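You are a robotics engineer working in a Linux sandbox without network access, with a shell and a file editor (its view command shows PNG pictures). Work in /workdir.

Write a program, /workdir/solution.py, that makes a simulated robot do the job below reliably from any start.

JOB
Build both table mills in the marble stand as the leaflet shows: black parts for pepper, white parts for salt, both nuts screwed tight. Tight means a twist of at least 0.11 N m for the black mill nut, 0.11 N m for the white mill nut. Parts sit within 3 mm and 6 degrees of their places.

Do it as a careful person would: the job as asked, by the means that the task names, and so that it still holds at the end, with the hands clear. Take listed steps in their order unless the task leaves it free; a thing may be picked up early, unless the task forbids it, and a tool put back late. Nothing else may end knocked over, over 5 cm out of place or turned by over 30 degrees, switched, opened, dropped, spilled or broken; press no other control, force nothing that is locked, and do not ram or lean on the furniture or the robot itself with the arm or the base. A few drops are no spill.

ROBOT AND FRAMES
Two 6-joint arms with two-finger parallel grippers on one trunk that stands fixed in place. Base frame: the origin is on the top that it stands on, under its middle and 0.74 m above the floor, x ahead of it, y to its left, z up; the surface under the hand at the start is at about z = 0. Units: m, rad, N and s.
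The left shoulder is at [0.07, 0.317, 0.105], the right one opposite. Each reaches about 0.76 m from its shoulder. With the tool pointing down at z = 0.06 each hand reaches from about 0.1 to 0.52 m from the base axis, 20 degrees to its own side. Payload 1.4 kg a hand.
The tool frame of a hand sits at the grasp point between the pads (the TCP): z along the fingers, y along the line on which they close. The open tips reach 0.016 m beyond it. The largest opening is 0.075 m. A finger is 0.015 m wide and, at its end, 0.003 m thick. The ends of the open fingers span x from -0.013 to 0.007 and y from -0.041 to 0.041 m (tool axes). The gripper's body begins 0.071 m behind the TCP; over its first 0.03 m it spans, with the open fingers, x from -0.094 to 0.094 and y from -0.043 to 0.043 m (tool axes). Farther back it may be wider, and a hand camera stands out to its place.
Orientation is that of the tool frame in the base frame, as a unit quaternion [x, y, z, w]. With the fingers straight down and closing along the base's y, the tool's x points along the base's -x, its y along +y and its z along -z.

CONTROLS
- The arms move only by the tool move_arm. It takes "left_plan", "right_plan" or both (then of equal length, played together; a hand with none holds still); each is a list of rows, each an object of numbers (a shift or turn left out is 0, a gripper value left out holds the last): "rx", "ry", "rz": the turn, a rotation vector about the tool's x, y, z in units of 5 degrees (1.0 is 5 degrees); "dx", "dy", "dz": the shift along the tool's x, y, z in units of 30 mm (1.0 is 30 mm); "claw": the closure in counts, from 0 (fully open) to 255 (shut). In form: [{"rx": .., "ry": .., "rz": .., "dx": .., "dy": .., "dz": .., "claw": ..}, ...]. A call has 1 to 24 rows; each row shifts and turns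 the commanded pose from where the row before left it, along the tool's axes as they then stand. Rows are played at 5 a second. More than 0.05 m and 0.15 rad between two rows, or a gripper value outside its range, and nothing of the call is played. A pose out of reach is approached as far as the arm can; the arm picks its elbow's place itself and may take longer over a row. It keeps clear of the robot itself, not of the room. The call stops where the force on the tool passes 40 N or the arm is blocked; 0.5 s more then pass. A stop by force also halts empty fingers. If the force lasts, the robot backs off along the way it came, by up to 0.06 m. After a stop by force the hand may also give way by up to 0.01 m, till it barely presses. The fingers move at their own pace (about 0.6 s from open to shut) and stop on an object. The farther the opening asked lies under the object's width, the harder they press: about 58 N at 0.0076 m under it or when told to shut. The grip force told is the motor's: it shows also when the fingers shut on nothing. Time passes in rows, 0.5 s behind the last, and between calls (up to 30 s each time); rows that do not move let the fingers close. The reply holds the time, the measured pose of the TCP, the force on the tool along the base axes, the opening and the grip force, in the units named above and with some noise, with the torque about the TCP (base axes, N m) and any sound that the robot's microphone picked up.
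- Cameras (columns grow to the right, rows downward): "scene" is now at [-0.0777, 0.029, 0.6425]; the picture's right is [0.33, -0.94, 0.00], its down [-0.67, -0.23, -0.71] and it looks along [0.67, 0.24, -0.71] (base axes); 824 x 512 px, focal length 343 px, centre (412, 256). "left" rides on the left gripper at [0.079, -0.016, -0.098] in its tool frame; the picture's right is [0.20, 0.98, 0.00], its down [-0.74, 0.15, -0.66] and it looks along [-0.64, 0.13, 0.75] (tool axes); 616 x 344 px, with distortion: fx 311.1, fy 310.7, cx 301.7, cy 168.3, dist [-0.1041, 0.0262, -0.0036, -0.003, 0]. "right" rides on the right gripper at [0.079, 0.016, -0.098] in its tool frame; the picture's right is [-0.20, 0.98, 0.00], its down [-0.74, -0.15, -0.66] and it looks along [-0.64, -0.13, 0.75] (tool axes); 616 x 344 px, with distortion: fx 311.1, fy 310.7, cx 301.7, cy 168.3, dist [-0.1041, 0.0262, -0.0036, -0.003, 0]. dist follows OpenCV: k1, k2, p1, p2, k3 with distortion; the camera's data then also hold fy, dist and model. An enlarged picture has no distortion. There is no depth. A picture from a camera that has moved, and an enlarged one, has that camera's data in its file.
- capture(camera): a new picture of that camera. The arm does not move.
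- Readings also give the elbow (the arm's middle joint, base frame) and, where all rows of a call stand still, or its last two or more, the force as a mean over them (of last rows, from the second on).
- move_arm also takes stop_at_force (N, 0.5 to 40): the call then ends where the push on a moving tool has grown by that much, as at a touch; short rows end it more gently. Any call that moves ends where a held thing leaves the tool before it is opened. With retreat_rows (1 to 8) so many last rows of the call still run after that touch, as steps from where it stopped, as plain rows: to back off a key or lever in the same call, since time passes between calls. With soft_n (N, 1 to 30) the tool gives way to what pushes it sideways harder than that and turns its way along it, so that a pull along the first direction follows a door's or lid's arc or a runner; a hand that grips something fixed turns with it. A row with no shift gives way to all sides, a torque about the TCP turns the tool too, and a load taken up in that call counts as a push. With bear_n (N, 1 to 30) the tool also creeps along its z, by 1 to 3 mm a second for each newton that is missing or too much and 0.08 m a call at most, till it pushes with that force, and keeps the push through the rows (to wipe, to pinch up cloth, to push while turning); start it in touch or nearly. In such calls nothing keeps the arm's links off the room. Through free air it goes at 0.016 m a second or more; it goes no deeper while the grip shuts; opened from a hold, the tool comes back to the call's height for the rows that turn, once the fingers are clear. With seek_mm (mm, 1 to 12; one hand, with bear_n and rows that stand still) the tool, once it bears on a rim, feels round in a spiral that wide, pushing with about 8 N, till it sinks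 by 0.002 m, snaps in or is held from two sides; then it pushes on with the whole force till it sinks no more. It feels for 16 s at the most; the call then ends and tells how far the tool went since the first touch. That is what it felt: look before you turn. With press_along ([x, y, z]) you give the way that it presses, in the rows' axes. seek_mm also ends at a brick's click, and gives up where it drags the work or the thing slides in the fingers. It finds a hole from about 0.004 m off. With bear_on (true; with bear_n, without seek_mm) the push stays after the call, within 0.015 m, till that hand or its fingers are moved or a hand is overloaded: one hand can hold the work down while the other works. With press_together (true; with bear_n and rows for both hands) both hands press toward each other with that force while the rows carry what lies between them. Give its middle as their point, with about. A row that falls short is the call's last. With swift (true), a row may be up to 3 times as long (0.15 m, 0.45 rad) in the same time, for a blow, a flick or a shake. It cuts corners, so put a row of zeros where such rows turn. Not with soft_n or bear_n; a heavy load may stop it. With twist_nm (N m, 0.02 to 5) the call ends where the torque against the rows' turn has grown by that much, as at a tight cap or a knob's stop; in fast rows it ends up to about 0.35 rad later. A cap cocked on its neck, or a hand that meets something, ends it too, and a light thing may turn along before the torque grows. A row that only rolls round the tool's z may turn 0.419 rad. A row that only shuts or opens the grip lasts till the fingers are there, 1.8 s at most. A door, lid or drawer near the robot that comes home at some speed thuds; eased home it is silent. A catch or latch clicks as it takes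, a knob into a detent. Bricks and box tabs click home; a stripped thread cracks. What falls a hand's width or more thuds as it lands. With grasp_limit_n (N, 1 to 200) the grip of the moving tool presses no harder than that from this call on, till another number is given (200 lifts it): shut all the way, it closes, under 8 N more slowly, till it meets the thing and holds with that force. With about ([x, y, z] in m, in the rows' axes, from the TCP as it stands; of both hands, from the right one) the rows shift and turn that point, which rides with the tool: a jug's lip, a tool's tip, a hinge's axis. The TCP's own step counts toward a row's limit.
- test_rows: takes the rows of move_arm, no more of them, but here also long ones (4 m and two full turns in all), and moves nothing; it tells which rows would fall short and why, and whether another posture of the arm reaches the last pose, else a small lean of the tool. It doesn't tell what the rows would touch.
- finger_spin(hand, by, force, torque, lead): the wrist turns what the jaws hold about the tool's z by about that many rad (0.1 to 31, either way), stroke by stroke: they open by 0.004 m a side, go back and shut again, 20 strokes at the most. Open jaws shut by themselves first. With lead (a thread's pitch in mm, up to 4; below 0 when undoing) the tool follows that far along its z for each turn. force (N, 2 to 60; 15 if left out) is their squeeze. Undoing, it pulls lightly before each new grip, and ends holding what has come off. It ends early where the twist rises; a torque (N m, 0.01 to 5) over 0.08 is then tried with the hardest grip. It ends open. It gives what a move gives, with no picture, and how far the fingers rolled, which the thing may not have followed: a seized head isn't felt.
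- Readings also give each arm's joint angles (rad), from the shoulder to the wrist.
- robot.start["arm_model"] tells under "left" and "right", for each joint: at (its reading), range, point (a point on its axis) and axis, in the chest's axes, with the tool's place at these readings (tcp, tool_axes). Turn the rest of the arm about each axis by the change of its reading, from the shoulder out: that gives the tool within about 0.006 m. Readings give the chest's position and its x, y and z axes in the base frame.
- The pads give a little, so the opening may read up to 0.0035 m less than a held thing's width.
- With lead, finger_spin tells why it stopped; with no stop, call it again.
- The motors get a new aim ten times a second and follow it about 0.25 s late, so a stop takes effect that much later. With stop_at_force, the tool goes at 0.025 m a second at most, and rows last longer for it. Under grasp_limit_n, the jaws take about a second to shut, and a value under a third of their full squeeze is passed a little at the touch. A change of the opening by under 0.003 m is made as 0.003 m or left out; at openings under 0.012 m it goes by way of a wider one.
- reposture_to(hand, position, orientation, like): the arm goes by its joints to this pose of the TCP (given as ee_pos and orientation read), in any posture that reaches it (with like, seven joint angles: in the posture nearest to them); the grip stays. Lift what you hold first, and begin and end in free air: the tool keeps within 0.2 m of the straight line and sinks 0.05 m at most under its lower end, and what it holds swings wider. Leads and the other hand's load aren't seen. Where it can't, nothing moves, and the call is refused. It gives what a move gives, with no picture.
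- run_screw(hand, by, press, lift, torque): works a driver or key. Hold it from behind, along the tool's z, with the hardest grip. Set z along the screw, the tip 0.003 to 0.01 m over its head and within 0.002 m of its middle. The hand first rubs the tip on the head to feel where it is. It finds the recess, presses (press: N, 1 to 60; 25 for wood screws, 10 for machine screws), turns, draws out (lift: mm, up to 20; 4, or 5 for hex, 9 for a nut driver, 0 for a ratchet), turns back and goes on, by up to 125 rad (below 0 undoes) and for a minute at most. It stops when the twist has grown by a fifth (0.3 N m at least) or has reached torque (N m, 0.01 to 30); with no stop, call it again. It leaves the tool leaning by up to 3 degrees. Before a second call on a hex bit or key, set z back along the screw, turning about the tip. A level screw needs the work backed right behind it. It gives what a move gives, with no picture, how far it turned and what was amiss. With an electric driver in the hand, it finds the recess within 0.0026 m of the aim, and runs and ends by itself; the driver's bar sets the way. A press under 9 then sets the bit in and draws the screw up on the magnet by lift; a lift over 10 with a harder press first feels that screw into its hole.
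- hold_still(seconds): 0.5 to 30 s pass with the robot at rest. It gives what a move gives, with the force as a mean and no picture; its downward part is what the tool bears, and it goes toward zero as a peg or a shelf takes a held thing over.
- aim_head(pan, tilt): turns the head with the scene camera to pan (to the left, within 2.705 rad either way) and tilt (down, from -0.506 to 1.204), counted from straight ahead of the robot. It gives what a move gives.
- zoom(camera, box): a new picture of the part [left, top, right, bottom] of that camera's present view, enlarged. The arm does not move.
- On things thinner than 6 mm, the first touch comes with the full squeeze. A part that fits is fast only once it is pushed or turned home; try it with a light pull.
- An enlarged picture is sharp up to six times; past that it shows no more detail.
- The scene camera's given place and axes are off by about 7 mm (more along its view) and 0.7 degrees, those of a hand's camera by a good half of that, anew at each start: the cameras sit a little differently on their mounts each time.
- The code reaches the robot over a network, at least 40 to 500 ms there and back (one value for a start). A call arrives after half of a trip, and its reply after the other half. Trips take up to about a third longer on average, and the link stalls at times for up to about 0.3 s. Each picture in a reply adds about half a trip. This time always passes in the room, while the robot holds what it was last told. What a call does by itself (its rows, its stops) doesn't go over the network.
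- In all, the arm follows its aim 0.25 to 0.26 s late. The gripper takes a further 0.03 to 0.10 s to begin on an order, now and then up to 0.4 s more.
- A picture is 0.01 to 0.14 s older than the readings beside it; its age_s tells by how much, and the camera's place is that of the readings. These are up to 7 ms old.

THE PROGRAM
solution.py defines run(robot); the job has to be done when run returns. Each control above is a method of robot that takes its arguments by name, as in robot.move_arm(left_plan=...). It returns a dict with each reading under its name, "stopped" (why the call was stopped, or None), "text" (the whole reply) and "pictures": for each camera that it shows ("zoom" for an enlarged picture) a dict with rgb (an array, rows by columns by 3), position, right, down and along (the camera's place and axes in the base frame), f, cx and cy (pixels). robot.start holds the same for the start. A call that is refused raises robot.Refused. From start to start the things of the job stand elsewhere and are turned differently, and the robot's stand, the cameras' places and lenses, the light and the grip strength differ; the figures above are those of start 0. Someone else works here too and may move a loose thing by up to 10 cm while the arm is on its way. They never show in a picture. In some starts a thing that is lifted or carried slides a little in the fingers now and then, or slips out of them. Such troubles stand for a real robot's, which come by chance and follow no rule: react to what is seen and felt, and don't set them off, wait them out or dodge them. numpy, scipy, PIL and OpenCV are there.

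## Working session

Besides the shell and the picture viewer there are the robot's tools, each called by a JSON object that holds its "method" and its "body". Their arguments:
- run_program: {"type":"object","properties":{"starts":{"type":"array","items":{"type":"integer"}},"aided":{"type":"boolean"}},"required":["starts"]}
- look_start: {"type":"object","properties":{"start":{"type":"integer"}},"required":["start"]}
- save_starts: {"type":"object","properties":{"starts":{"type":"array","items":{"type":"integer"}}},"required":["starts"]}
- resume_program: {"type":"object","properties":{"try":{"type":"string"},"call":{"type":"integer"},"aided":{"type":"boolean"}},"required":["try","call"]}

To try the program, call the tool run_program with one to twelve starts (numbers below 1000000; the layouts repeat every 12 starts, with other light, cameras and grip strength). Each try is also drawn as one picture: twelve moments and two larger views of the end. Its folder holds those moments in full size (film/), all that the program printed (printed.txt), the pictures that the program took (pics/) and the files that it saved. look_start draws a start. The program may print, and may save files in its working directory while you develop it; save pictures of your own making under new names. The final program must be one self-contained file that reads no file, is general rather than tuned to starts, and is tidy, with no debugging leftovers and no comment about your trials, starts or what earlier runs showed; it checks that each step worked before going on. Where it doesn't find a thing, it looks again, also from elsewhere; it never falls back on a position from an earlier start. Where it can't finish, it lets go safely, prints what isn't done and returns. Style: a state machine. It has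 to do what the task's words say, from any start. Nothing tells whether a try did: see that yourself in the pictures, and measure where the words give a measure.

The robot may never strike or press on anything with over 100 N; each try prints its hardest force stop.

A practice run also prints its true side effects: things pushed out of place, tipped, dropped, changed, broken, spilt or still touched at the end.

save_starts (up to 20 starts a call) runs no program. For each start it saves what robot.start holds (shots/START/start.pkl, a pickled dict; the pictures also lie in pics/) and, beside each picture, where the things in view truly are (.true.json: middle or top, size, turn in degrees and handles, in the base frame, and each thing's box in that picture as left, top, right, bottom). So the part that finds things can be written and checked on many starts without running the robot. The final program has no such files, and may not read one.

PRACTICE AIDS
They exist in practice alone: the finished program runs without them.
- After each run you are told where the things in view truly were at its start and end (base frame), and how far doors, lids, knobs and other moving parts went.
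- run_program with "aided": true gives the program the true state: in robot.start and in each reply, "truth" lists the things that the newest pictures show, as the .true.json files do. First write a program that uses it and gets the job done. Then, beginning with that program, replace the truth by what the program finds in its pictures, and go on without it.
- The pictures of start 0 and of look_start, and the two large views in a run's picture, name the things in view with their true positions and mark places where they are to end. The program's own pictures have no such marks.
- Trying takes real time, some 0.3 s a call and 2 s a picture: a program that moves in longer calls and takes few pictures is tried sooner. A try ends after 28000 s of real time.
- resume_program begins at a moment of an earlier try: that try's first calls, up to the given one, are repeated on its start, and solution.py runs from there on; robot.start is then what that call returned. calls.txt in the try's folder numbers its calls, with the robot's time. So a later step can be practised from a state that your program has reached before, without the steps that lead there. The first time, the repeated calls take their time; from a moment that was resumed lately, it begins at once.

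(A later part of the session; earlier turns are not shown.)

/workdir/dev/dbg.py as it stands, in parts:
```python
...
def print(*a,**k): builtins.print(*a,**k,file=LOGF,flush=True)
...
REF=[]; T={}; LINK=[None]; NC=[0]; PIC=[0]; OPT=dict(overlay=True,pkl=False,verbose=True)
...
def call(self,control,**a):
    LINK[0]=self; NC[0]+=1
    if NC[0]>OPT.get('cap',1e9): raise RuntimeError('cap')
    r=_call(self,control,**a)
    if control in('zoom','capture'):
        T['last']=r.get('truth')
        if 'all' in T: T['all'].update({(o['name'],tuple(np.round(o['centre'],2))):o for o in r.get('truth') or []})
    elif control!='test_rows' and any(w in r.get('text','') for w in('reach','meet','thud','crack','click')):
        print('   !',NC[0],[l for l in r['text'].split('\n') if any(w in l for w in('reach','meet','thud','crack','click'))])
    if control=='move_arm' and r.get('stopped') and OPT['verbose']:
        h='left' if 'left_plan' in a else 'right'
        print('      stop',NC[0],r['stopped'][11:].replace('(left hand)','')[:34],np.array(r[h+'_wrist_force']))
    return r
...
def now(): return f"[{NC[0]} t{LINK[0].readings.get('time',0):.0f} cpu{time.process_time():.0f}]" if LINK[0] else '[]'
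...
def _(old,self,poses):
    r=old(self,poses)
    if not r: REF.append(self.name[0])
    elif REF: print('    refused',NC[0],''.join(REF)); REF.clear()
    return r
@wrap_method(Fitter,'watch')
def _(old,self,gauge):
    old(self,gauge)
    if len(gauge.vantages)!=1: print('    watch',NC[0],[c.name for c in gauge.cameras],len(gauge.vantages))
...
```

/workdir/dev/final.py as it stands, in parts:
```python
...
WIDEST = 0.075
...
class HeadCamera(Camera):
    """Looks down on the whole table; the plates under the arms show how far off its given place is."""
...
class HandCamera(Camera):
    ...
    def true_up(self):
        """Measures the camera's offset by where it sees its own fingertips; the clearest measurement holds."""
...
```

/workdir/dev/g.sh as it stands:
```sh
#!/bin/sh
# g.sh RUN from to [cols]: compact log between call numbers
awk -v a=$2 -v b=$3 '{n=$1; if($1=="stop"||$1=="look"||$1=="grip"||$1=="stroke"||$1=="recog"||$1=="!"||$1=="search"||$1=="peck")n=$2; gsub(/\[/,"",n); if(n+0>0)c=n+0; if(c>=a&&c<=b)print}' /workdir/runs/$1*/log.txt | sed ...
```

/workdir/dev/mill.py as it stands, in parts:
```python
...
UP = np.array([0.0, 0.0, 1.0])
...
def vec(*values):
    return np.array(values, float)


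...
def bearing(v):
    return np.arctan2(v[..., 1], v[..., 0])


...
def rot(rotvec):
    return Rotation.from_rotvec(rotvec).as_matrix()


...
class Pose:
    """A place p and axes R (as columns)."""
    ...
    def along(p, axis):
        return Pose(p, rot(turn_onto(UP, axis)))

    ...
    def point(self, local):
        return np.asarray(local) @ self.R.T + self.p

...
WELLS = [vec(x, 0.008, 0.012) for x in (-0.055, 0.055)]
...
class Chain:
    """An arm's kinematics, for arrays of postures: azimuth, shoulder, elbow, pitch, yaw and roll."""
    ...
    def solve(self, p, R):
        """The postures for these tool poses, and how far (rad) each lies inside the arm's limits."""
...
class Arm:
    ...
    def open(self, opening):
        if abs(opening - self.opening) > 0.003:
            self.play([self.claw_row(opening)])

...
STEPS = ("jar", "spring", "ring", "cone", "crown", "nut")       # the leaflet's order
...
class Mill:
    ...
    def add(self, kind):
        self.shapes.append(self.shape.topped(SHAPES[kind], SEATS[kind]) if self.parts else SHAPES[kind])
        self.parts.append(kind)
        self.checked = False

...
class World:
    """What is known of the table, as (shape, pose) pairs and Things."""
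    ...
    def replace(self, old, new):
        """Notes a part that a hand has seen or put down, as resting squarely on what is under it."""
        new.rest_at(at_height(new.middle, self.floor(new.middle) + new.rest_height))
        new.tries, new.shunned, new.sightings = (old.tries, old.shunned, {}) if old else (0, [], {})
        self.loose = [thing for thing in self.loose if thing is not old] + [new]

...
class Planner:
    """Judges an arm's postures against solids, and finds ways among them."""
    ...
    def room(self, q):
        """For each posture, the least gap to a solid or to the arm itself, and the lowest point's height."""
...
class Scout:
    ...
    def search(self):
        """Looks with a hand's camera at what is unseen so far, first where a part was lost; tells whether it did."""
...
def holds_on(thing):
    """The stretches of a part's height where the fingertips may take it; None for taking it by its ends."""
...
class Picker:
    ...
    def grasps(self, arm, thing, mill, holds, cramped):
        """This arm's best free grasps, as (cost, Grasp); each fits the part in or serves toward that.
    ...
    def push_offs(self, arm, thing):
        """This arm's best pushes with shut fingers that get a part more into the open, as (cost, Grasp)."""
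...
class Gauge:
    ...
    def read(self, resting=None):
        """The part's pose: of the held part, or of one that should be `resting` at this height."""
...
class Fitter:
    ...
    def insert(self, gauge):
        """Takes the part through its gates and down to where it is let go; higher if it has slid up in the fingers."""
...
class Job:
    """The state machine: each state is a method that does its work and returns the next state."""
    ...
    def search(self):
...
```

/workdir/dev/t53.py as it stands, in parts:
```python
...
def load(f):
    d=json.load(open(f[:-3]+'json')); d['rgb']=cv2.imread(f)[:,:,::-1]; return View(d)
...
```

View /tmp/a.png

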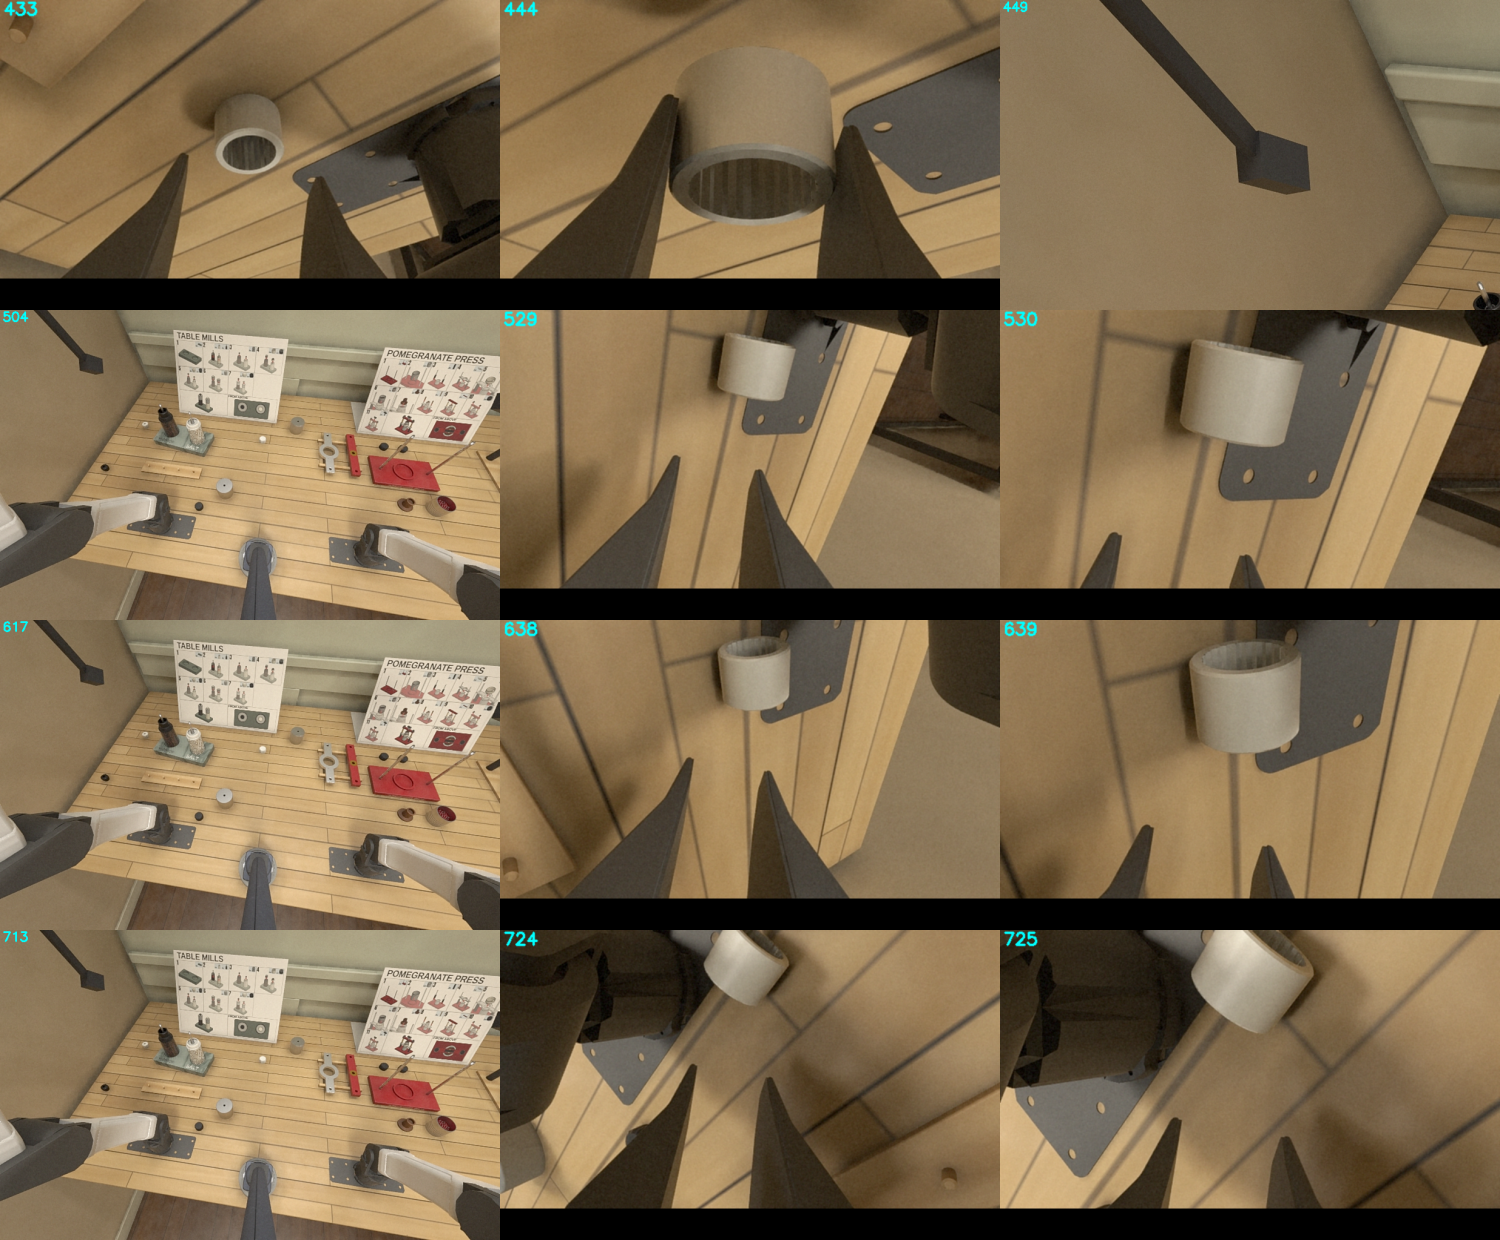

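```bash
cd /workdir/dev; ls ../runs/039_start71/snap | tr '\n' ' '; cat > t56.py <<'E'
import pickle,numpy as np,mill,time,sys
from mill import *
np.set_printoptions(precision=3,suppress=True,linewidth=170)
j=pickle.load(open(f'/workdir/runs/039_start71/snap/{sys.argv[1]}.pkl','rb')); w=j.world
print([str(t) for t in w.loose],w.board.p,bearing(w.board.R[:,0]))
t=[t for t in w.loose if t.label==('ring','white')][0]
t.pose=Pose.along(vec(.111,.359-.012,.017),vec(0,1,0)); t.tries=0
arm=j.crew.left
def show(G):
    for c,g in G[:6]:
        goal=g.goal(); P=np.array([goal.p-goal.axis*g.back*s for s in(1,.5,0)]+[goal.p+(UP*.03 if g.stroke is None else g.stroke)])
        q,sl=arm.chain.solve(P,np.broadcast_to(goal.R,(4,3,3))); pl=Planner(arm,World.KEEP_OUT,g.opening if g.stroke is None else 0,None)
        print('    ',round(float(c),2),'z',goal.axis,'x',goal.R[:,0],'sl',round(float(sl.min()),2),'ko',round(float(pl.room(q)[0].min()*1000)),g.stroke,q[2])
for holds in holds_on(t):
    for cr in (False,True):
        G=j.picker.grasps(arm,t,w.mills[1],holds,cr); print(holds,cr,len(G)); show(G)
for arm in j.crew.arms:
    G=j.picker.push_offs(arm,t); print('push',len(G)); show(G)
E
python t56.py $(ls ../runs/039_start71/snap | sort -n | sed -n 6p | cut -d. -f1)
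```

```text
101.pkl 1030.pkl 1082.pkl 1118.pkl 1301.pkl 145.pkl 197.pkl 256.pkl 308.pkl 360.pkl 417.pkl 445.pkl 50.pkl 507.pkl 566.pkl 625.pkl 669.pkl 706.pkl 760.pkl 800.pkl 993.pkl first.npy ['steel crown', 'steel crown', 'black nut', 'black cone', 'white cone', 'black ring', 'white nut'] [0.246 0.336 0.   ] 1.5706446172188304Traceback (most recent call last):
  File "/workdir/dev/t56.py", line 6, in <module>
    t=[t for t in w.loose if t.label==('ring','white')][0]
      ~~~~~~~~~~~~~~~~~~~~~~~~~~~~~~~~~~~~~~~~~~~~~~~~~^^^
IndexError: list index out of range
```

```bash
cd /workdir/dev; sed -i "s/t.label==('ring','white')/t.kind=='ring'/" t56.py; python t56.py 256
```

```text
['steel crown', 'steel crown', 'black nut', 'black cone', 'white cone', 'black ring', 'white nut'] [0.246 0.336 0.   ] 1.5706446172188304
(np.float64(0.012), np.float64(0.012)) False 0
(np.float64(0.012), np.float64(0.012)) True 0
None False 0
None True 4
     9.65 z [-0.469 -0.18  -0.865] x [-0.883  0.096  0.459] sl 0.14 ko -1 None [0.471 0.039 2.457 1.169 0.053 0.509]
     9.93 z [-0.403 -0.439 -0.803] x [-0.915  0.193  0.354] sl 0.07 ko 1 None [ 0.671  0.129  2.389  1.255 -0.093  0.809]
     9.97 z [-0.441 -0.32  -0.839] x [-0.897  0.157  0.412] sl 0.1 ko -1 None [ 0.578  0.083  2.421  1.213 -0.027  0.671]
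     11.72 z [-0.26  -0.463 -0.847] x [-0.966  0.125  0.228] sl 0.08 ko -3 None [ 0.774  0.017  2.426  1.24  -0.15   0.883]
push 23
     6.12 z [-0.505 -0.057 -0.861] x [-0.051 -0.994  0.096] sl 0.12 ko 2 [ 0.042 -0.074  0.   ] [ 0.794 -0.012  2.425  1.159  0.326 -0.771]
     6.15 z [-0.438 -0.245 -0.865] x [-0.06  -0.952  0.3  ] sl 0.12 ko 4 [ 0.042 -0.074  0.   ] [ 0.946  0.096  2.358  1.172  0.214 -0.547]
     6.32 z [-0.569 -0.036 -0.822] x [-0.242 -0.948  0.209] sl 0.12 ko 4 [ 0.042 -0.074  0.   ] [ 0.707  0.083  2.396  1.168  0.35  -0.642]
     6.38 z [-0.594 -0.159 -0.788] x [ 0.213 -0.976  0.036] sl 0.05 ko 6 [ 0.042 -0.074  0.   ] [ 0.84   0.125  2.357  1.238  0.343 -1.036]
     6.48 z [-0.437 -0.194 -0.878] x [ 0.08  -0.981  0.177] sl 0.12 ko 1 [ 0.042 -0.074  0.   ] [ 0.946  0.017  2.399  1.166  0.244 -0.718]
     6.52 z [-0.417 -0.336 -0.844] x [ 0.089 -0.94   0.331] sl 0.09 ko 4 [ 0.042 -0.074  0.   ] [ 1.026  0.155  2.324  1.2    0.184 -0.609]
push 0
```

```bash
cd /workdir/dev; sed -n 1,200p p5_survey.py
```

```text
# ---------------------------------------------------------------------------------- the survey

class TopView(View):
    """A camera's whole view, laid flat on the table in cells of 1 mm, and what in it is not wood."""

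    FAR, LEFT, ROWS, COLUMNS = 0.85, 0.85, 950, 1560

    def __init__(self, camera, tiles):
        size = camera.whole.size
        views = (camera.enlarge((vec(i, j) + 0.5) * size / tiles, tiles) for i in range(tiles) for j in range(tiles))
        first = next(views)
        eye = first.eye
        super().__init__(dict(rgb=np.zeros((self.ROWS, self.COLUMNS, 3), np.float32), position=eye, f=eye[2] / MM,
                              right=(0, -1, 0), down=(-1, 0, 0), along=-UP,
                              cx=(self.LEFT - eye[1]) / MM, cy=(self.FAR - eye[0]) / MM))
        self.x, self.y = self.FAR - (np.arange(self.ROWS) + 0.5) * MM, self.LEFT - (np.arange(self.COLUMNS) + 0.5) * MM
        self.seen = np.zeros((self.ROWS, self.COLUMNS), bool)
        for view in itertools.chain([first], views):
            self.lay_in(view)
        self.tell_from_wood()

    def lay_in(self, view):
        lens = np.array([[view.f, 0, view.centre[0]], [0, view.f, view.centre[1]], [0, 0, 1]])
        to_pixels = lens @ view.axes @ np.c_[(0, -MM, 0), (-MM, 0, 0), vec(self.x[0], self.y[0], 0) - view.eye]
        flat, inside = (cv2.warpPerspective(image, to_pixels, (self.COLUMNS, self.ROWS), borderMode=border,
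                                            flags=cv2.INTER_LINEAR | cv2.WARP_INVERSE_MAP)
                        for image, border in ((view.rgb, cv2.BORDER_REPLICATE),
                                              (np.ones(view.rgb.shape[:2], np.float32), cv2.BORDER_CONSTANT)))
        along = view.axes[2]
        inside = (inside > 0) & (self.x[:, None] * along[0] > view.eye @ along - self.y * along[1])
        self.rgb[inside] = flat[inside]
        self.seen |= inside

    def tell_from_wood(self):
        smooth = cv2.GaussianBlur(self.rgb, (0, 0), 0.9) + 1.0
        few = smooth[::4, ::4][self.seen[::4, ::4] & (self.x[::4, None] < 0.6) & (np.abs(self.y[::4]) < 0.6)]
        warmth = few[:, 0] / few[:, 2]
        warm = few[(warmth > np.percentile(warmth, 55)) & (norm(few) > np.median(norm(few)))]
        self.wood = unit(np.median(unit(warm), axis=0)).astype(np.float32)
        light = smooth @ self.wood
        tint = norm(smooth - light[..., None] * self.wood) / np.maximum(light, 0.3 * np.median(norm(warm)))
        woody = ((tint < 0.04) & self.seen & (light > 0.3 * np.median(norm(warm))))[::4, ::4].astype(np.float32) + 1e-4
        around = cv2.GaussianBlur(light[::4, ::4] * woody, (0, 0), 6) / cv2.GaussianBlur(woody, (0, 0), 6)
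        self.light = light / cv2.resize(around, light.shape[::-1])
        self.green = smooth[..., 1] / smooth[..., 0] / (self.wood[1] / self.wood[0])
        self.red = self.seen & (self.green < 0.6) & (self.light > 0.3)
        self.foreign = self.seen * np.maximum(np.clip((tint - 0.035) / 0.07, 0, 1),
                                              np.clip((0.58 - self.light) / 0.2, 0, 1))

    def speckle(self):
        """How speckled each cell is, as peppercorns and salt are: 0 for wood, about 1 to 3 for those."""
        gx, gy = self.slopes(1.0)
        self.forget()
        xx, yy, xy = (cv2.GaussianBlur(np.einsum("ijk,ijk->ij", a, b), (0, 0), 3)
                      for a, b in ((gx, gx), (gy, gy), (gx, gy)))
        least = np.maximum((xx + yy) / 2 - np.hypot((xx - yy) / 2, xy), 1e-6)
        return np.log(np.maximum(least / np.median(least[self.seen & (self.foreign < 0.1)]), 1)) / 2

    def tones(self):
        return np.log(cv2.GaussianBlur(self.rgb, (0, 0), 1.2) + 8)

    def shade(self, points):
        return self.sample(self.rgb, self.project(points)).mean() + 1.0

    def shadow(self, solids, grow=0):
        """The cells that these solids cover."""
        mask = np.zeros(self.seen.shape, np.uint8)
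        for shape, pose in solids:
            for corners in pose.point(shape.hulls) - self.eye + 0.005 * UP:
                low, high = corners[corners[:, 2] < 0][:, None], corners[corners[:, 2] >= 0]
                cut = low + (high - low) * low[..., 2:] / (low[..., 2:] - high[:, 2:])
                outline = self.project(np.vstack([low[:, 0], cut.reshape(-1, 3)]) + self.eye - 0.005 * UP)
                if len(outline):
                    cv2.fillConvexPoly(mask, cv2.convexHull(np.round(outline).astype(np.int32)), 1)
        return cv2.dilate(mask, disc(grow)) > 0

    def blobs(self, image, sigma):
        """How much each cell is the middle of a bright round spot of about this size."""
        shrink = max(1, int(sigma / 3))
        small = cv2.GaussianBlur(image.astype(np.float32), (0, 0), sigma)[::shrink, ::shrink]
        xx, yy, xy = (cv2.Sobel(small, cv2.CV_32F, *order) / 4 for order in ((2, 0), (0, 2), (1, 1)))
        roundness = -(xx + yy) / 2 - np.hypot((xx - yy) / 2, xy)
        spread = np.float32([[1 / shrink, 0, 0], [0, 1 / shrink, 0]])
        roundness = cv2.warpAffine(roundness, spread, image.shape[::-1], flags=cv2.INTER_LINEAR | cv2.WARP_INVERSE_MAP)
        return roundness * (sigma / shrink) ** 2

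    def patches(self, mask, least):
        """The outlines, as points on the table, of the mask's patches of at least this many cells."""
        outlines = cv2.findContours(mask.astype(np.uint8), cv2.RETR_EXTERNAL, cv2.CHAIN_APPROX_NONE)[0]
        return [self.on_plane(outline[:, 0].astype(float)) for outline in outlines if cv2.contourArea(outline) >= least]


def disc(radius):
    return cv2.getStructuringElement(cv2.MORPH_ELLIPSE, (2 * radius + 1,) * 2)


def opened(mask, kernel):
    return cv2.morphologyEx(mask.astype(np.uint8), cv2.MORPH_OPEN, kernel) > 0


def prism(outline, height, lines=()):
    return Block([(x / MM, y / MM, z) for x, y, *_ in outline for z in (0, height / MM)], lines), ORIGIN


def find_room(top):
    """The wall on the left, the wall ahead and the leaflets that lean before it."""
    x = np.arange(0.15, 0.6, 0.004)
    ys, slopes = np.arange(0.38, 0.84, MM), np.linspace(-0.04, 0.04, 9)
    lines = np.stack(np.broadcast_arrays(x, ys[:, None, None] + slopes[:, None] * (x - 0.35), 0.0), axis=-1)
    light = np.log(cv2.GaussianBlur(top.rgb.sum(axis=2), (0, 0), 1.5) + 10)
    inner, outer = (top.project(lines + (0, side * 0.004, 0)) for side in (-1, 1))
    seen = top.sample(np.float32(top.seen), outer)
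    step = np.median((top.sample(light, inner) - top.sample(light, outer)) * seen, axis=-1)
    foot = lines[np.unravel_index(np.argmax(step), step.shape)]
    left, feet = (foot[:, 1].min(), [(foot[[0, -1]] / MM, 0.5)]) if step.max() > 0.1 else (top.LEFT, [])
    between = (top.y < left - 0.05) & (top.y > -0.4)
    walled = (top.foreign[:, between] > 0.4).mean(axis=1) > 0.9
    ahead = top.x[walled & (top.x > 0.4)].min(initial=top.FAR)
    room = [prism([(x, y) for x in (-0.4, 1.2) for y in (left, 1.4)], 1.0, feet),
            prism([(x, y) for x in (ahead - 0.02, 1.4) for y in (-1.4, 1.4)], 1.0)]
    paper = (top.foreign > 0.4) & (top.x[:, None] < ahead) & (top.x[:, None] > 0.3) & (top.y < left)
    paper = opened(cv2.morphologyEx(paper.astype(np.uint8), cv2.MORPH_CLOSE, disc(2)), np.ones((140, 75), np.uint8))
    for outline in top.patches(paper, 0):
        if outline[:, 0].max() > ahead - 0.01:
            room.append(leaflet_on(outline))
    return room


def leaflet_on(outline):
    """A leaning leaflet whose foot is the longest straight stretch on the near side of this outline."""
    near = outline[outline[:, 0] < outline[:, 0].max() - 0.1]
    feet = [(np.round((near[:, 0] - slope * near[:, 1]) / 0.004), slope) for slope in np.linspace(-0.15, 0.15, 31)]
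    rank, slope = max(feet, key=lambda foot: np.unique(foot[0], return_counts=True)[1].max())
    values, counts = np.unique(rank, return_counts=True)
    foot = values[np.argmax(counts)] * 0.004
    ys = near[np.abs(near[:, 0] - slope * near[:, 1] - foot) < 0.012, 1]
    ends = (ys.min() - (0.3 if ys.min() < -0.5 else 0.0), ys.max())
    corners = [(foot + slope * y + back, y, z) for y in ends
               for back, z in ((0, 0), (0.15, 0.265), (0.2, 0.265), (0.2, 0))]
    return Block(np.array(corners) / MM, [(np.array(corners[::4]) / MM, 0.5)]), ORIGIN


def find_stand(top, world, arms):
    """Finds the marble stand, and which of its wells has the white label."""
    in_view = top.seen & ~top.shadow(world.FEET + world.TURRETS + world.room + arms)
    marble = opened((top.green > 1.2) & (top.light > 0.35) & in_view, disc(4))
    guesses = [world.stand] if world.stand else []
    for outline in top.patches(cv2.morphologyEx(marble.astype(np.uint8), cv2.MORPH_CLOSE, disc(8)), 5000):
        middle, sides, angle = cv2.minAreaRect(np.float32(outline[:, :2]))
        middle = at_height(top.on_plane(top.project(at_height(middle, 0)), 0.8 * STAND.height), 0)
        guesses += [Pose(middle, rot(UP * np.radians(angle + 90 * (sides[0] < sides[1]) + turn))) for turn in (0, 180)]
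    letters, bare = (np.stack(grid(np.linspace(-0.024, 0.024, 48), ys, [0.0]), axis=1)
                     for ys in (np.linspace(-0.005, 0.005, 10), np.linspace(0.010, 0.013, 3)))
    built = [mill for mill in world.mills if mill.parts]
    found = []
    for guess in guesses:
        mills = [(mill.shape, Pose(guess.point(world.stand.local(mill.well)))) for mill in built]
        fit = Fit(top, STAND, guess, vec(0.008, 0.008, 0.0003), vec(0.002, 0.002, 0.06), mills + arms).run()
        ink = [np.log(top.shade(fit.pose.point(label + letters)) / top.shade(fit.pose.point(label + bare)))
               for label in LABELS]
        if min(ink) < -0.05 and max(ink) > 0.1 and not built:
            found.append((fit.score, fit.pose, [WELLS[i] for i in np.argsort(ink)]))
        elif world.stand and guess.R[:, 0] @ world.stand.R[:, 0] > 0:
            found.append((fit.score, fit.pose, [world.stand.local(mill.well) for mill in world.mills]))
    top.forget()
    score, pose, wells = max(found, key=lambda entry: entry[0], default=(0.0, None, None))
    if score < 0.5:
        raise Trouble("the marble stand and its labels are not in sight")
    world.stand = Pose(at_height(pose.p, 0), rot(UP * bearing(pose.R[:, 0])))
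    for mill, well in zip(world.mills, wells):
        mill.well = world.stand.point(well)


def find_board(top, camera, hidden):
    """The pose of the wooden parts board, known by its row of pegs; None if there is none."""
    spots = np.clip(top.blobs(np.clip(1 - top.light, 0, 0.5), 2.5), 0, 0.08) * ~hidden
    spots = cv2.dilate(spots, disc(2))[::2, ::2]
    rows = []
    for angle in np.arange(0, np.pi, 0.035):
        shifts = [top.project(level(angle) * peg[0] + UP * 0.014) - top.project(UP * 0.014) for peg in PEGS]
        total = sum(np.roll(spots, np.round(-shift[::-1] / 2).astype(int), axis=(0, 1)) for shift in shifts)
        rows.append((total.max(), angle, np.unravel_index(total.argmax(), total.shape)))
    for _, angle, (row, column) in sorted(rows, reverse=True)[:3]:
        guess = Pose(at_height(top.on_plane(vec(column, row) * 2, 0.014), 0), rot(UP * angle))
        view = camera.look(guess.point(BOARD.corners), 0.02)
        fit = Fit(view, BOARD, guess, vec(0.004, 0.004, 0.001), vec(0.003, 0.003, 0.04)).run()
        if fit.score > 0.5:
            return fit.pose
    return None


def colour_of(fit, likely=()):
    """A black face in glare is nearly as pale as a white one in shade; then the one `likely` colour holds."""
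    paleness = fit.paleness()
    return likely[0] if len(likely) == 1 and 0.85 < paleness < 1.4 else COLOURS[int(paleness > 1.1)]


def stances(kind, lying):
```

```bash
cd /workdir/dev; cat >> dbg.py <<'E'

def fresh(robot,n,stand,counts):
    """a new Job in the middle of a try: stand=(x,y,yaw deg), counts = parts in (black, white)"""
    NC[0]=n; job=Job(robot); w=job.world
    w.stand=Pose((stand[0],stand[1],0),rot(UP*np.radians(stand[2])))
    for m,well,c in zip(w.mills,WELLS,counts):
        m.well=w.stand.point(well)
        for k in STEPS[:c]: m.add(k)
        m.checked=True
    job.run()
E
cat > /workdir/solution.py <<'E'
import sys; sys.path.insert(0,'/workdir/dev')
import mill, dbg, traceback
dbg.OPT.update(pkl=True,snap=True,cap=504+330,until='cone')
def run(robot):
    try: dbg.fresh(robot,504,(.384,.333,-99),(3,2))
    except Exception as e: dbg.print(traceback.format_exc()); print(repr(e))
    finally: dbg.print(dbg.now(),'END')
E
python - <<'E'
import re
s=open('dbg.py').read()
s=s.replace("""    if control in('zoom','capture'):
        T['last']""","""    if control=='test_rows': T['why']=r['text']
    if control in('zoom','capture'):
        T['last']""")
s=s.replace("""    if not r: REF.append(self.name[0])
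""","""    if not r:
        REF.append(self.name[0])
        if OPT.get('why'): pickle.dump((self.name,self.opening,[(p.p,p.R) for p in poses],T['why']),open('refused.pkl','ab'))
    elif OPT.get('why'): pickle.dump((self.name,self.opening,[(p.p,p.R) for p in poses],None),open('refused.pkl','ab'))
    if not r: pass
""")
open('dbg.py','w').write(s)
E
sed -i "s/until='cone'/until='cone',why=True/" /workdir/solution.py
```

```text
(no output)
```

{"method": "resume_program", "body": {"try": "042_start107", "call": 504, "aided": true}}

```text
start 107: the program ran to its end; ended at 641 s after 17 calls; force stops 0; side effects: none; picture: runs/043_start107/film.png
truly, at the start (base frame, m): marble mill stand middle [0.384, 0.333, 0.013], turned -99.0 degrees; peppercorn jar middle [0.432, 0.147, 0.074], turned -21.0 degrees; mill spring middle [0.512, 0.507, 0.008], turned 72.0 degrees; black grinding ring middle [0.318, 0.162, 0.012], turned 78.0 degrees; black grinding cone middle [0.215, 0.566, 0.01], turned -12.0 degrees; steel mill crown middle [0.508, -0.095, 0.025], turned 36.0 degrees; rock salt jar middle [0.363, 0.064, 0.074], turned -89.0 degrees; mill spring middle [0.374, 0.512, 0.008], turned -35.0 degrees; white grinding ring middle [0.149, 0.389, 0.012], turned -16.0 degrees; white grinding cone middle [0.432, 0.513, 0.01], turned 147.0 degrees; steel mill crown middle [0.19, 0.129, 0.025], turned 83.0 degrees; black mill nut middle [0.126, 0.201, 0.009], turned -10.0 degrees; white mill nut middle [0.429, 0.033, 0.009], turned -45.0 degrees; red crossbar middle [0.4, -0.3, 0.021], turned 0.0 degrees; bar rest middle [0.4, -0.255, 0.007], turned 0.0 degrees; funnel bridge middle [0.4, -0.215, 0.018], turned 0.0 degrees
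truly, at the end (base frame, m): marble mill stand middle [0.384, 0.333, 0.013], turned -99.0 degrees; peppercorn jar middle [0.402, 0.385, 0.086], turned 27.0 degrees; black grinding ring middle [0.403, 0.385, 0.12], turned 117.0 degrees; black grinding cone middle [0.215, 0.566, 0.01], turned -12.0 degrees; steel mill crown middle [0.508, -0.095, 0.025], turned 36.0 degrees; rock salt jar middle [0.382, 0.276, 0.086], turned -62.0 degrees; mill spring middle [0.382, 0.277, 0.116], turned -70.0 degrees; white grinding cone middle [0.432, 0.513, 0.01], turned 147.0 degrees; steel mill crown middle [0.19, 0.129, 0.025], turned 83.0 degrees; black mill nut middle [0.126, 0.201, 0.009], turned -10.0 degrees; white mill nut middle [0.429, 0.033, 0.009], turned -45.0 degrees
```

```bash
cd /workdir; cat runs/043_start107/log.txt | head -40 | cut -c1-200; cat runs/043_start107/printed.txt | head
```

```text
[506 t619 cpu1] WAKE
   ! 509 ['left hand out of reach, approached as far as the arm can: row 10 (row 10: joint 4 at its end (1 is at the shoulder); short by 0.013 m and 0.122 rad)']
   ! 510 ['left hand out of reach, approached as far as the arm can: row 2 (row 2: joint 4 at its end (1 is at the shoulder); short by 0.006 m and 0.122 rad)']
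   ! 511 ['left hand out of reach, approached as far as the arm can: row 1 (row 1: joint 4 at its end (1 is at the shoulder); short by 0.01 m and 0.07 rad)']
   ! 515 ['right hand out of reach, approached as far as the arm can: row 10 (row 10: joint 4 at its end (1 is at the shoulder); short by 0.011 m and 0.122 rad)']
   ! 516 ['right hand out of reach, approached as far as the arm can: row 2 (row 2: joint 4 at its end (1 is at the shoulder); short by 0.006 m and 0.122 rad)']
   ! 517 ['right hand out of reach, approached as far as the arm can: row 1 (row 1: joint 4 at its end (1 is at the shoulder); short by 0.01 m and 0.07 rad)']
[521 t640 cpu2] SURVEY
survey: there is no free way for the left arm
[521 t640 cpu2] RECOVER
[521 t640 cpu2] SURVEY
survey: there is no free way for the left arm
[521 t640 cpu2] RECOVER
[521 t640 cpu2] SURVEY
survey: there is no free way for the left arm
[521 t640 cpu2] RECOVER
[521 t640 cpu2] SURVEY
survey: there is no free way for the left arm
[521 t640 cpu3] RECOVER
[521 t640 cpu3] SURVEY
survey: there is no free way for the left arm
[521 t640 cpu3] RECOVER
[521 t640 cpu3] SURVEY
survey: there is no free way for the left arm
[521 t640 cpu3] RECOVER
[521 t640 cpu3] SURVEY
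survey: there is no free way for the left arm
[521 t640 cpu3] RECOVER
[521 t640 cpu3] SURVEY
survey: there is no free way for the left arm
[521 t640 cpu4] RECOVER
[521 t640 cpu4] SURVEY
survey: there is no free way for the left arm
[521 t640 cpu4] RECOVER
[521 t640 cpu4] SURVEY
survey: there is no free way for the left arm
[521 t640 cpu4] RECOVER
[521 t640 cpu4] SURVEY
survey: there is no free way for the left arm
[521 t640 cpu5] RECOVER
```

```bash
cd /workdir/dev; python - <<'E'
s=open('dbg.py').read()
s=s.replace("""        m.checked=True
    job.run()""","""        m.checked=True
    for a in job.crew.arms: a.open(WIDEST); a.camera.true_up()
    job.crew.head=HeadCamera(job.crew.link); job.scout.lost_at=vec(*OPT.get('lost',(.15,.39)),0)
    job.crew.wake=lambda: job.crew.__dict__.pop('wake')
    job.run()""")
open('dbg.py','w').write(s)
E
```

```text
(no output)
```

{"method": "resume_program", "body": {"try": "042_start107", "call": 504, "aided": true}}

```text
start 107: the program ran to its end; ended at 948 s after 330 calls; force stops 0; side effects: none; picture: runs/044_start107/film.png
truly, at the start (base frame, m): marble mill stand middle [0.384, 0.333, 0.013], turned -99.0 degrees; peppercorn jar middle [0.432, 0.147, 0.074], turned -21.0 degrees; mill spring middle [0.512, 0.507, 0.008], turned 72.0 degrees; black grinding ring middle [0.318, 0.162, 0.012], turned 78.0 degrees; black grinding cone middle [0.215, 0.566, 0.01], turned -12.0 degrees; steel mill crown middle [0.508, -0.095, 0.025], turned 36.0 degrees; rock salt jar middle [0.363, 0.064, 0.074], turned -89.0 degrees; mill spring middle [0.374, 0.512, 0.008], turned -35.0 degrees; white grinding ring middle [0.149, 0.389, 0.012], turned -16.0 degrees; white grinding cone middle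 [0.432, 0.513, 0.01], turned 147.0 degrees; steel mill crown middle [0.19, 0.129, 0.025], turned 83.0 degrees; black mill nut middle [0.126, 0.201, 0.009], turned -10.0 degrees; white mill nut middle [0.429, 0.033, 0.009], turned -45.0 degrees; red crossbar middle [0.4, -0.3, 0.021], turned 0.0 degrees; bar rest middle [0.4, -0.255, 0.007], turned 0.0 degrees; funnel bridge middle [0.4, -0.215, 0.018], turned 0.0 degrees
truly, at the end (base frame, m): marble mill stand middle [0.384, 0.333, 0.013], turned -99.0 degrees; peppercorn jar middle [0.402, 0.385, 0.086], turned 27.0 degrees; black grinding ring middle [0.403, 0.385, 0.12], turned 117.0 degrees; black grinding cone middle [0.215, 0.566, 0.01], turned -12.0 degrees; steel mill crown middle [0.508, -0.095, 0.025], turned 36.0 degrees; rock salt jar middle [0.382, 0.276, 0.086], turned -62.0 degrees; mill spring middle [0.382, 0.277, 0.116], turned -70.0 degrees; white grinding cone middle [0.432, 0.513, 0.01], turned 147.0 degrees; steel mill crown middle [0.19, 0.129, 0.025], turned 83.0 degrees; black mill nut middle [0.126, 0.201, 0.009], turned -10.0 degrees; white mill nut middle [0.429, 0.033, 0.009], turned -45.0 degrees
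RuntimeError('cap')
```

```bash
cd /workdir/dev; sh g.sh 044 0 2000 200 | head -70
```

```text
[512 t624 cpu1] WAKE
[512 t624 cpu1] SURVEY
 stand [384.8 333.1] -100.0 lack [('ring', 'white')] clutter 10 crs0.86 crs0.76 nuw0.91 nub0.88 cob0.85 cow0.84
[540 t624 cpu9] SEARCH
 bearings 543 right [-1.3 -0.3 -0.8]
 search 557 True 975 -> 747 ['white cone', 'white ring'] 5.9
 stand [384.8 333.1] -100.0 lack [] clutter 10 crs0.86 crs0.76 nuw0.91 nub0.88 cob0.85 cow0.84 riw0.68L
 refused 576 lllllllllllll
[576 t682 cpu19] PICK left white ring [111.2 360.1 17.] lying lean -0.17 side 0.64 open 0.03 hold 0.046
 shove white ring [20.8 -118.2 0.]
 recog 579 ring+0.0:0.80/0.85 ring+0.0:0.80/0.84 nut-1.0:0.36/0.33 ring+0.0:0.29/0.26 pale 2.04 det 0.43 off [-6.6 1.8 3.9]
[580 t690 cpu20] SURVEY
 stand [384.8 333.2] -100.0 lack [] clutter 11 crs0.86 crs0.77 nuw0.92 nub0.88 cow0.85 cob0.86 riw0.68L
choose: neither hand can get at the white ring
[611 t697 cpu28] RECOVER
[611 t697 cpu28] SURVEY
 changes 637 []
 stand [384.8 333.1] -100.0 lack [('ring', 'white')] clutter 11 crs0.86 crs0.76 nuw0.92 nub0.88 cob0.86 cow0.84
[639 t697 cpu36] SEARCH
 bearings 642 left [2.7 -1.6 1.1]
 search 650 True 978 -> 844 ['black cone', 'white cone'] 4.9
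 bearings 652 right [-1.6 2.7 -1.1]
 search 688 True 844 -> 759 ['white cone', 'white ring'] 12.2
 stand [384.8 333.1] -100.0 lack [] clutter 11 crs0.86 crs0.76 nuw0.92 nub0.88 cob0.86 cow0.84 riw0.86L
 refused 700 lllllllllllllllllll
[700 t811 cpu57] PICK left white ring [110.8 358.7 17.] lying lean -0.09 side -0.57 open 0.03 hold -0.015
 shove white ring [0. 120. 0.]
 recog 703 ring+0.1:0.89/0.93 ring+0.1:0.89/0.92 ring-0.0:0.49/0.50 ring+0.0:0.38/0.36 pale 2.5 det 0.52 off [-4.7 7.7 7.3]
[704 t816 cpu58] SURVEY
 stand [384.8 333.2] -100.0 lack [] clutter 11 crs0.86 crs0.76 nuw0.92 nub0.88 cow0.84 cob0.86 riw0.86L
choose: neither hand can get at the white ring
[729 t823 cpu67] RECOVER
[729 t823 cpu67] SURVEY
 changes 755 []
 stand [384.8 333.1] -100.0 lack [('ring', 'white')] clutter 10 crs0.85 crs0.77 nuw0.92 nub0.88 cow0.85 cob0.86
[757 t823 cpu75] SEARCH
 bearings 761 left [-0.8 2.6 1.3]
 search 771 True 975 -> 815 ['black cone', 'white ring'] 5.5
 stand [384.8 333.1] -100.0 lack [] clutter 10 crs0.85 crs0.77 nuw0.92 nub0.88 cow0.85 cob0.86 riw0.80L
 refused 788 llllllllllllllllll
[788 t899 cpu84] PICK left white ring [110.3 359.2 17.] lying lean -0.34 side -0.4 open 0.03 hold -0.019
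 shove white ring [0. 120. 0.]
 recog 791 ring-0.1:0.75/0.78 ring-0.1:0.73/0.76 ring+1.0:0.40/0.41 ring-0.0:0.35/0.34 pale 2.07 det 0.47 off [-5.2 4. 4.6]
[792 t906 cpu85] SURVEY
 stand [384.8 333.2] -100.0 lack [] clutter 11 crs0.86 crs0.76 nuw0.92 nub0.88 cob0.86 cow0.85 riw0.80L
 refused 825 llllllllllllll
[825 t913 cpu93] PICK left white ring [110.3 359.2 17.] lying lean 0.01 side 0.67 open 0.03 hold 0.039
 shove white ring [20.8 -118.2 0.]
 recog 828 ring+0.1:0.82/0.87 ring+0.1:0.82/0.87 ring-0.1:0.37/0.37 ring-0.0:0.34/0.34 pale 2.03 det 0.45 off [-4.6 3.5 4.]
[829 t939 cpu94] SURVEY
Traceback (most recent call last):
 File "solution.py", line 5, in run
 try: dbg.fresh(robot,504,(.384,.333,-99),(3,2))
 ~~~~~~~~~^^^^^^^^^^^^^^^^^^^^^^^^^^^^^^^^^
 File "/workdir/dev/dbg.py", line 207, in fresh
 job.run()
 ~~~~~~~^^
 File "/workdir/dev/mill.py", line 2713, in run
 state = state()
 File "/workdir/dev/dbg.py", line 45, in new
 def new(self,*a,**k): return f(old,self,*a,**k)
 ~^^^^^^^^^^^^^^^^^
 File "/workdir/dev/dbg.py", line 52, in _
 r=old(self)
 File "/workdir/dev/mill.py", line 2730, in survey
 self.scout.survey()
 ~~~~~~~~~~~~~~~~~^^
 File "/workdir/dev/dbg.py", line 45, in new
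 def new(self,*a,**k): return f(old,self,*a,**k)
 ~^^^^^^^^^^^^^^^^^
```

```bash
cd /workdir/dev; cat > t57.py <<'E'
import pickle,sys,re,numpy as np
from mill import *
np.set_printoptions(precision=3,suppress=True,linewidth=200)
f=open(sys.argv[1],'rb'); L=[]
while True:
    try: L.append(pickle.load(f))
    except EOFError: break
ch=Chain(1); print(len(L)); 
class A: chain=ch; load=None
for i,(n,o,P,why) in enumerate(L):
    if i%int(sys.argv[2]): continue
    p=np.array([x[0] for x in P]); R=np.array([x[1] for x in P]); q,sl=ch.solve(p,R)
    pl=Planner(A,World.KEEP_OUT,o,None); g=pl.room(q)[0]
    m=re.search(r'short: (.*)',why or ''); print(i,round(o,3),(g*1000).round().astype(int),round(sl.min(),2),m and m.group(1)[:110])
print(L[0][3])
E
python t57.py ../runs/044_start107/refused.pkl 3
```

```text
69
0 0.036 [18  9  1 -2 -4 -4  1  6  2  0] 0.14 row 8, 9, 10, 11, 12, 15 (row 8: the arm would meet the robot's body; short by 0.005 m and 0.0 rad; no clear p
3 0.036 [18  9  1  1 -1 -1  1  2  2  0] 0.14 row 8, 9, 10, 11, 12, 15 (row 8: the arm would meet the robot's body; short by 0.005 m and 0.0 rad; no clear p
6 0.03 [20  5 -2 -8 -7  0  4  3 -3  5 37] 0.07 row 10 (row 10: the arm would meet the robot's body; short by 0.006 m and 0.0 rad; another posture of the arm 
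9 0.03 [30  9 -3 -8 -9 -3  3  3 -2  9 12] 0.12 row 9, 10, 11, 15, 16 (row 9: the arm would meet the robot's body; short by 0.007 m and 0.0 rad; another postu
12 0.03 [ 21   1  -9 -15 -12  -5  -2  -4 -11  10  -1] 0.08 row 7, 8, 9, 10, 11, 12, 13, 14, 15 (row 7: the arm would meet the robot's body; short by 0.006 m and 0.0 rad;
15 0.03 [ 27   3 -13 -19 -17 -11  -6  -7 -13   2  11] 0.05 row 8, 9, 10, 11, 14, 15, 16 (row 8: the arm would meet the robot's body; short by 0.019 m and 0.0 rad; anothe
18 0.03 [ 22  -3 -17 -24 -22 -16 -11 -12 -18  -3   9] 0.05 row 8, 9, 10, 11, 12, 13, 14, 15, 16 (row 8: the arm would meet the robot's body; short by 0.027 m and 0.0 rad
21 0.03 [ 27   3 -13 -14 -14 -12 -11 -11 -13   2  11] 0.05 row 8, 9, 10, 11, 12, 13, 14, 15 (row 8: the arm would meet the robot's body; short by 0.019 m and 0.0 rad; an
24 0.03 [ 22  -3 -17 -19 -19 -17 -16 -16 -18  -3   9] 0.05 row 8, 9, 10, 11, 12, 13, 14, 15, 16 (row 8: the arm would meet the robot's body; short by 0.027 m and 0.0 rad
27 0.036 [17  8  0 -3 -5 -5  0  5  1  0] 0.14 row 8, 9, 10, 11, 12, 15 (row 8: the arm would meet the robot's body; short by 0.009 m and 0.0 rad; no clear p
30 0.036 [17  8  0  0 -2 -2  0  1  1  0] 0.14 row 8, 9, 10, 11, 12, 13, 14, 15 (row 8: the arm would meet the robot's body; short by 0.009 m and 0.0 rad; no
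33 0.03 [19  4 -3 -9 -8 -2  3  2 -3  6 37] 0.04 None
36 0.03 [ 28   6  -8 -13 -15  -9  -3  -2  -7   2  10] 0.09 row 8, 9, 10, 11, 12, 13, 14, 15, 16 (row 8: the arm would meet the robot's body; short by 0.03 m and 0.0 rad;
39 0.03 [ 28   6  -8 -10 -10  -9  -7  -7  -8   2  10] 0.09 row 8, 9, 10, 11, 12, 13, 14, 15, 16 (row 8: the arm would meet the robot's body; short by 0.03 m and 0.0 rad;
42 0.036 [25 11  1 -5 -2  5  8  5 -2  0] 0.07 row 15 (row 15: the arm would meet the robot's body; short by 0.015 m and 0.0 rad; no clear posture reaches th
45 0.036 [25 11  1 -1  0  2  3  3  1  0] 0.07 row 15 (row 15: the arm would meet the robot's body; short by 0.015 m and 0.0 rad; no clear posture reaches th
48 0.031 [ 17   3  -4 -10  -7  -1   2   0  -6   2  30] 0.08 row 9, 10 (row 9: the arm would meet the robot's body; short by 0.004 m and 0.0 rad; another posture of the ar
51 0.031 [ 30   7  -9 -15 -13  -7  -2  -3  -9   0   5] 0.06 row 8, 9, 10, 11, 14, 15, 16 (row 8: the arm would meet the robot's body; short by 0.023 m and 0.0 rad; anothe
54 0.031 [ 31   8  -8 -14 -14  -7  -2  -2  -8  -1   2] 0.06 row 8, 9, 10, 11, 14, 15, 16 (row 8: the arm would meet the robot's body; short by 0.018 m and 0.0 rad; anothe
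57 0.031 [ 25   2 -12 -17 -18 -12  -7  -6 -11   2  14] 0.08 row 8, 9, 10, 11, 12, 13, 14, 15 (row 8: the arm would meet the robot's body; short by 0.028 m and 0.0 rad; an
60 0.031 [ 29   5  -9 -15 -14  -7  -3  -3  -9   3   8] 0.06 row 8, 9, 10, 11, 14, 15 (row 8: the arm would meet the robot's body; short by 0.016 m and 0.0 rad; another po
63 0.031 [ 31   8  -8 -10 -10  -8  -6  -7  -8  -1   2] 0.06 row 8, 9, 10, 11, 12, 13, 14, 15, 16 (row 8: the arm would meet the robot's body; short by 0.018 m and 0.0 rad
66 0.031 [ 25   2 -12 -14 -14 -13 -11 -11 -12   2  14] 0.08 row 8, 9, 10, 11, 12, 13, 14, 15 (row 8: the arm would meet the robot's body; short by 0.028 m and 0.0 rad; an
left hand would fall short: row 8, 9, 10, 11, 12, 15 (row 8: the arm would meet the robot's body; short by 0.005 m and 0.0 rad; no clear posture reaches the last pose from here)
```

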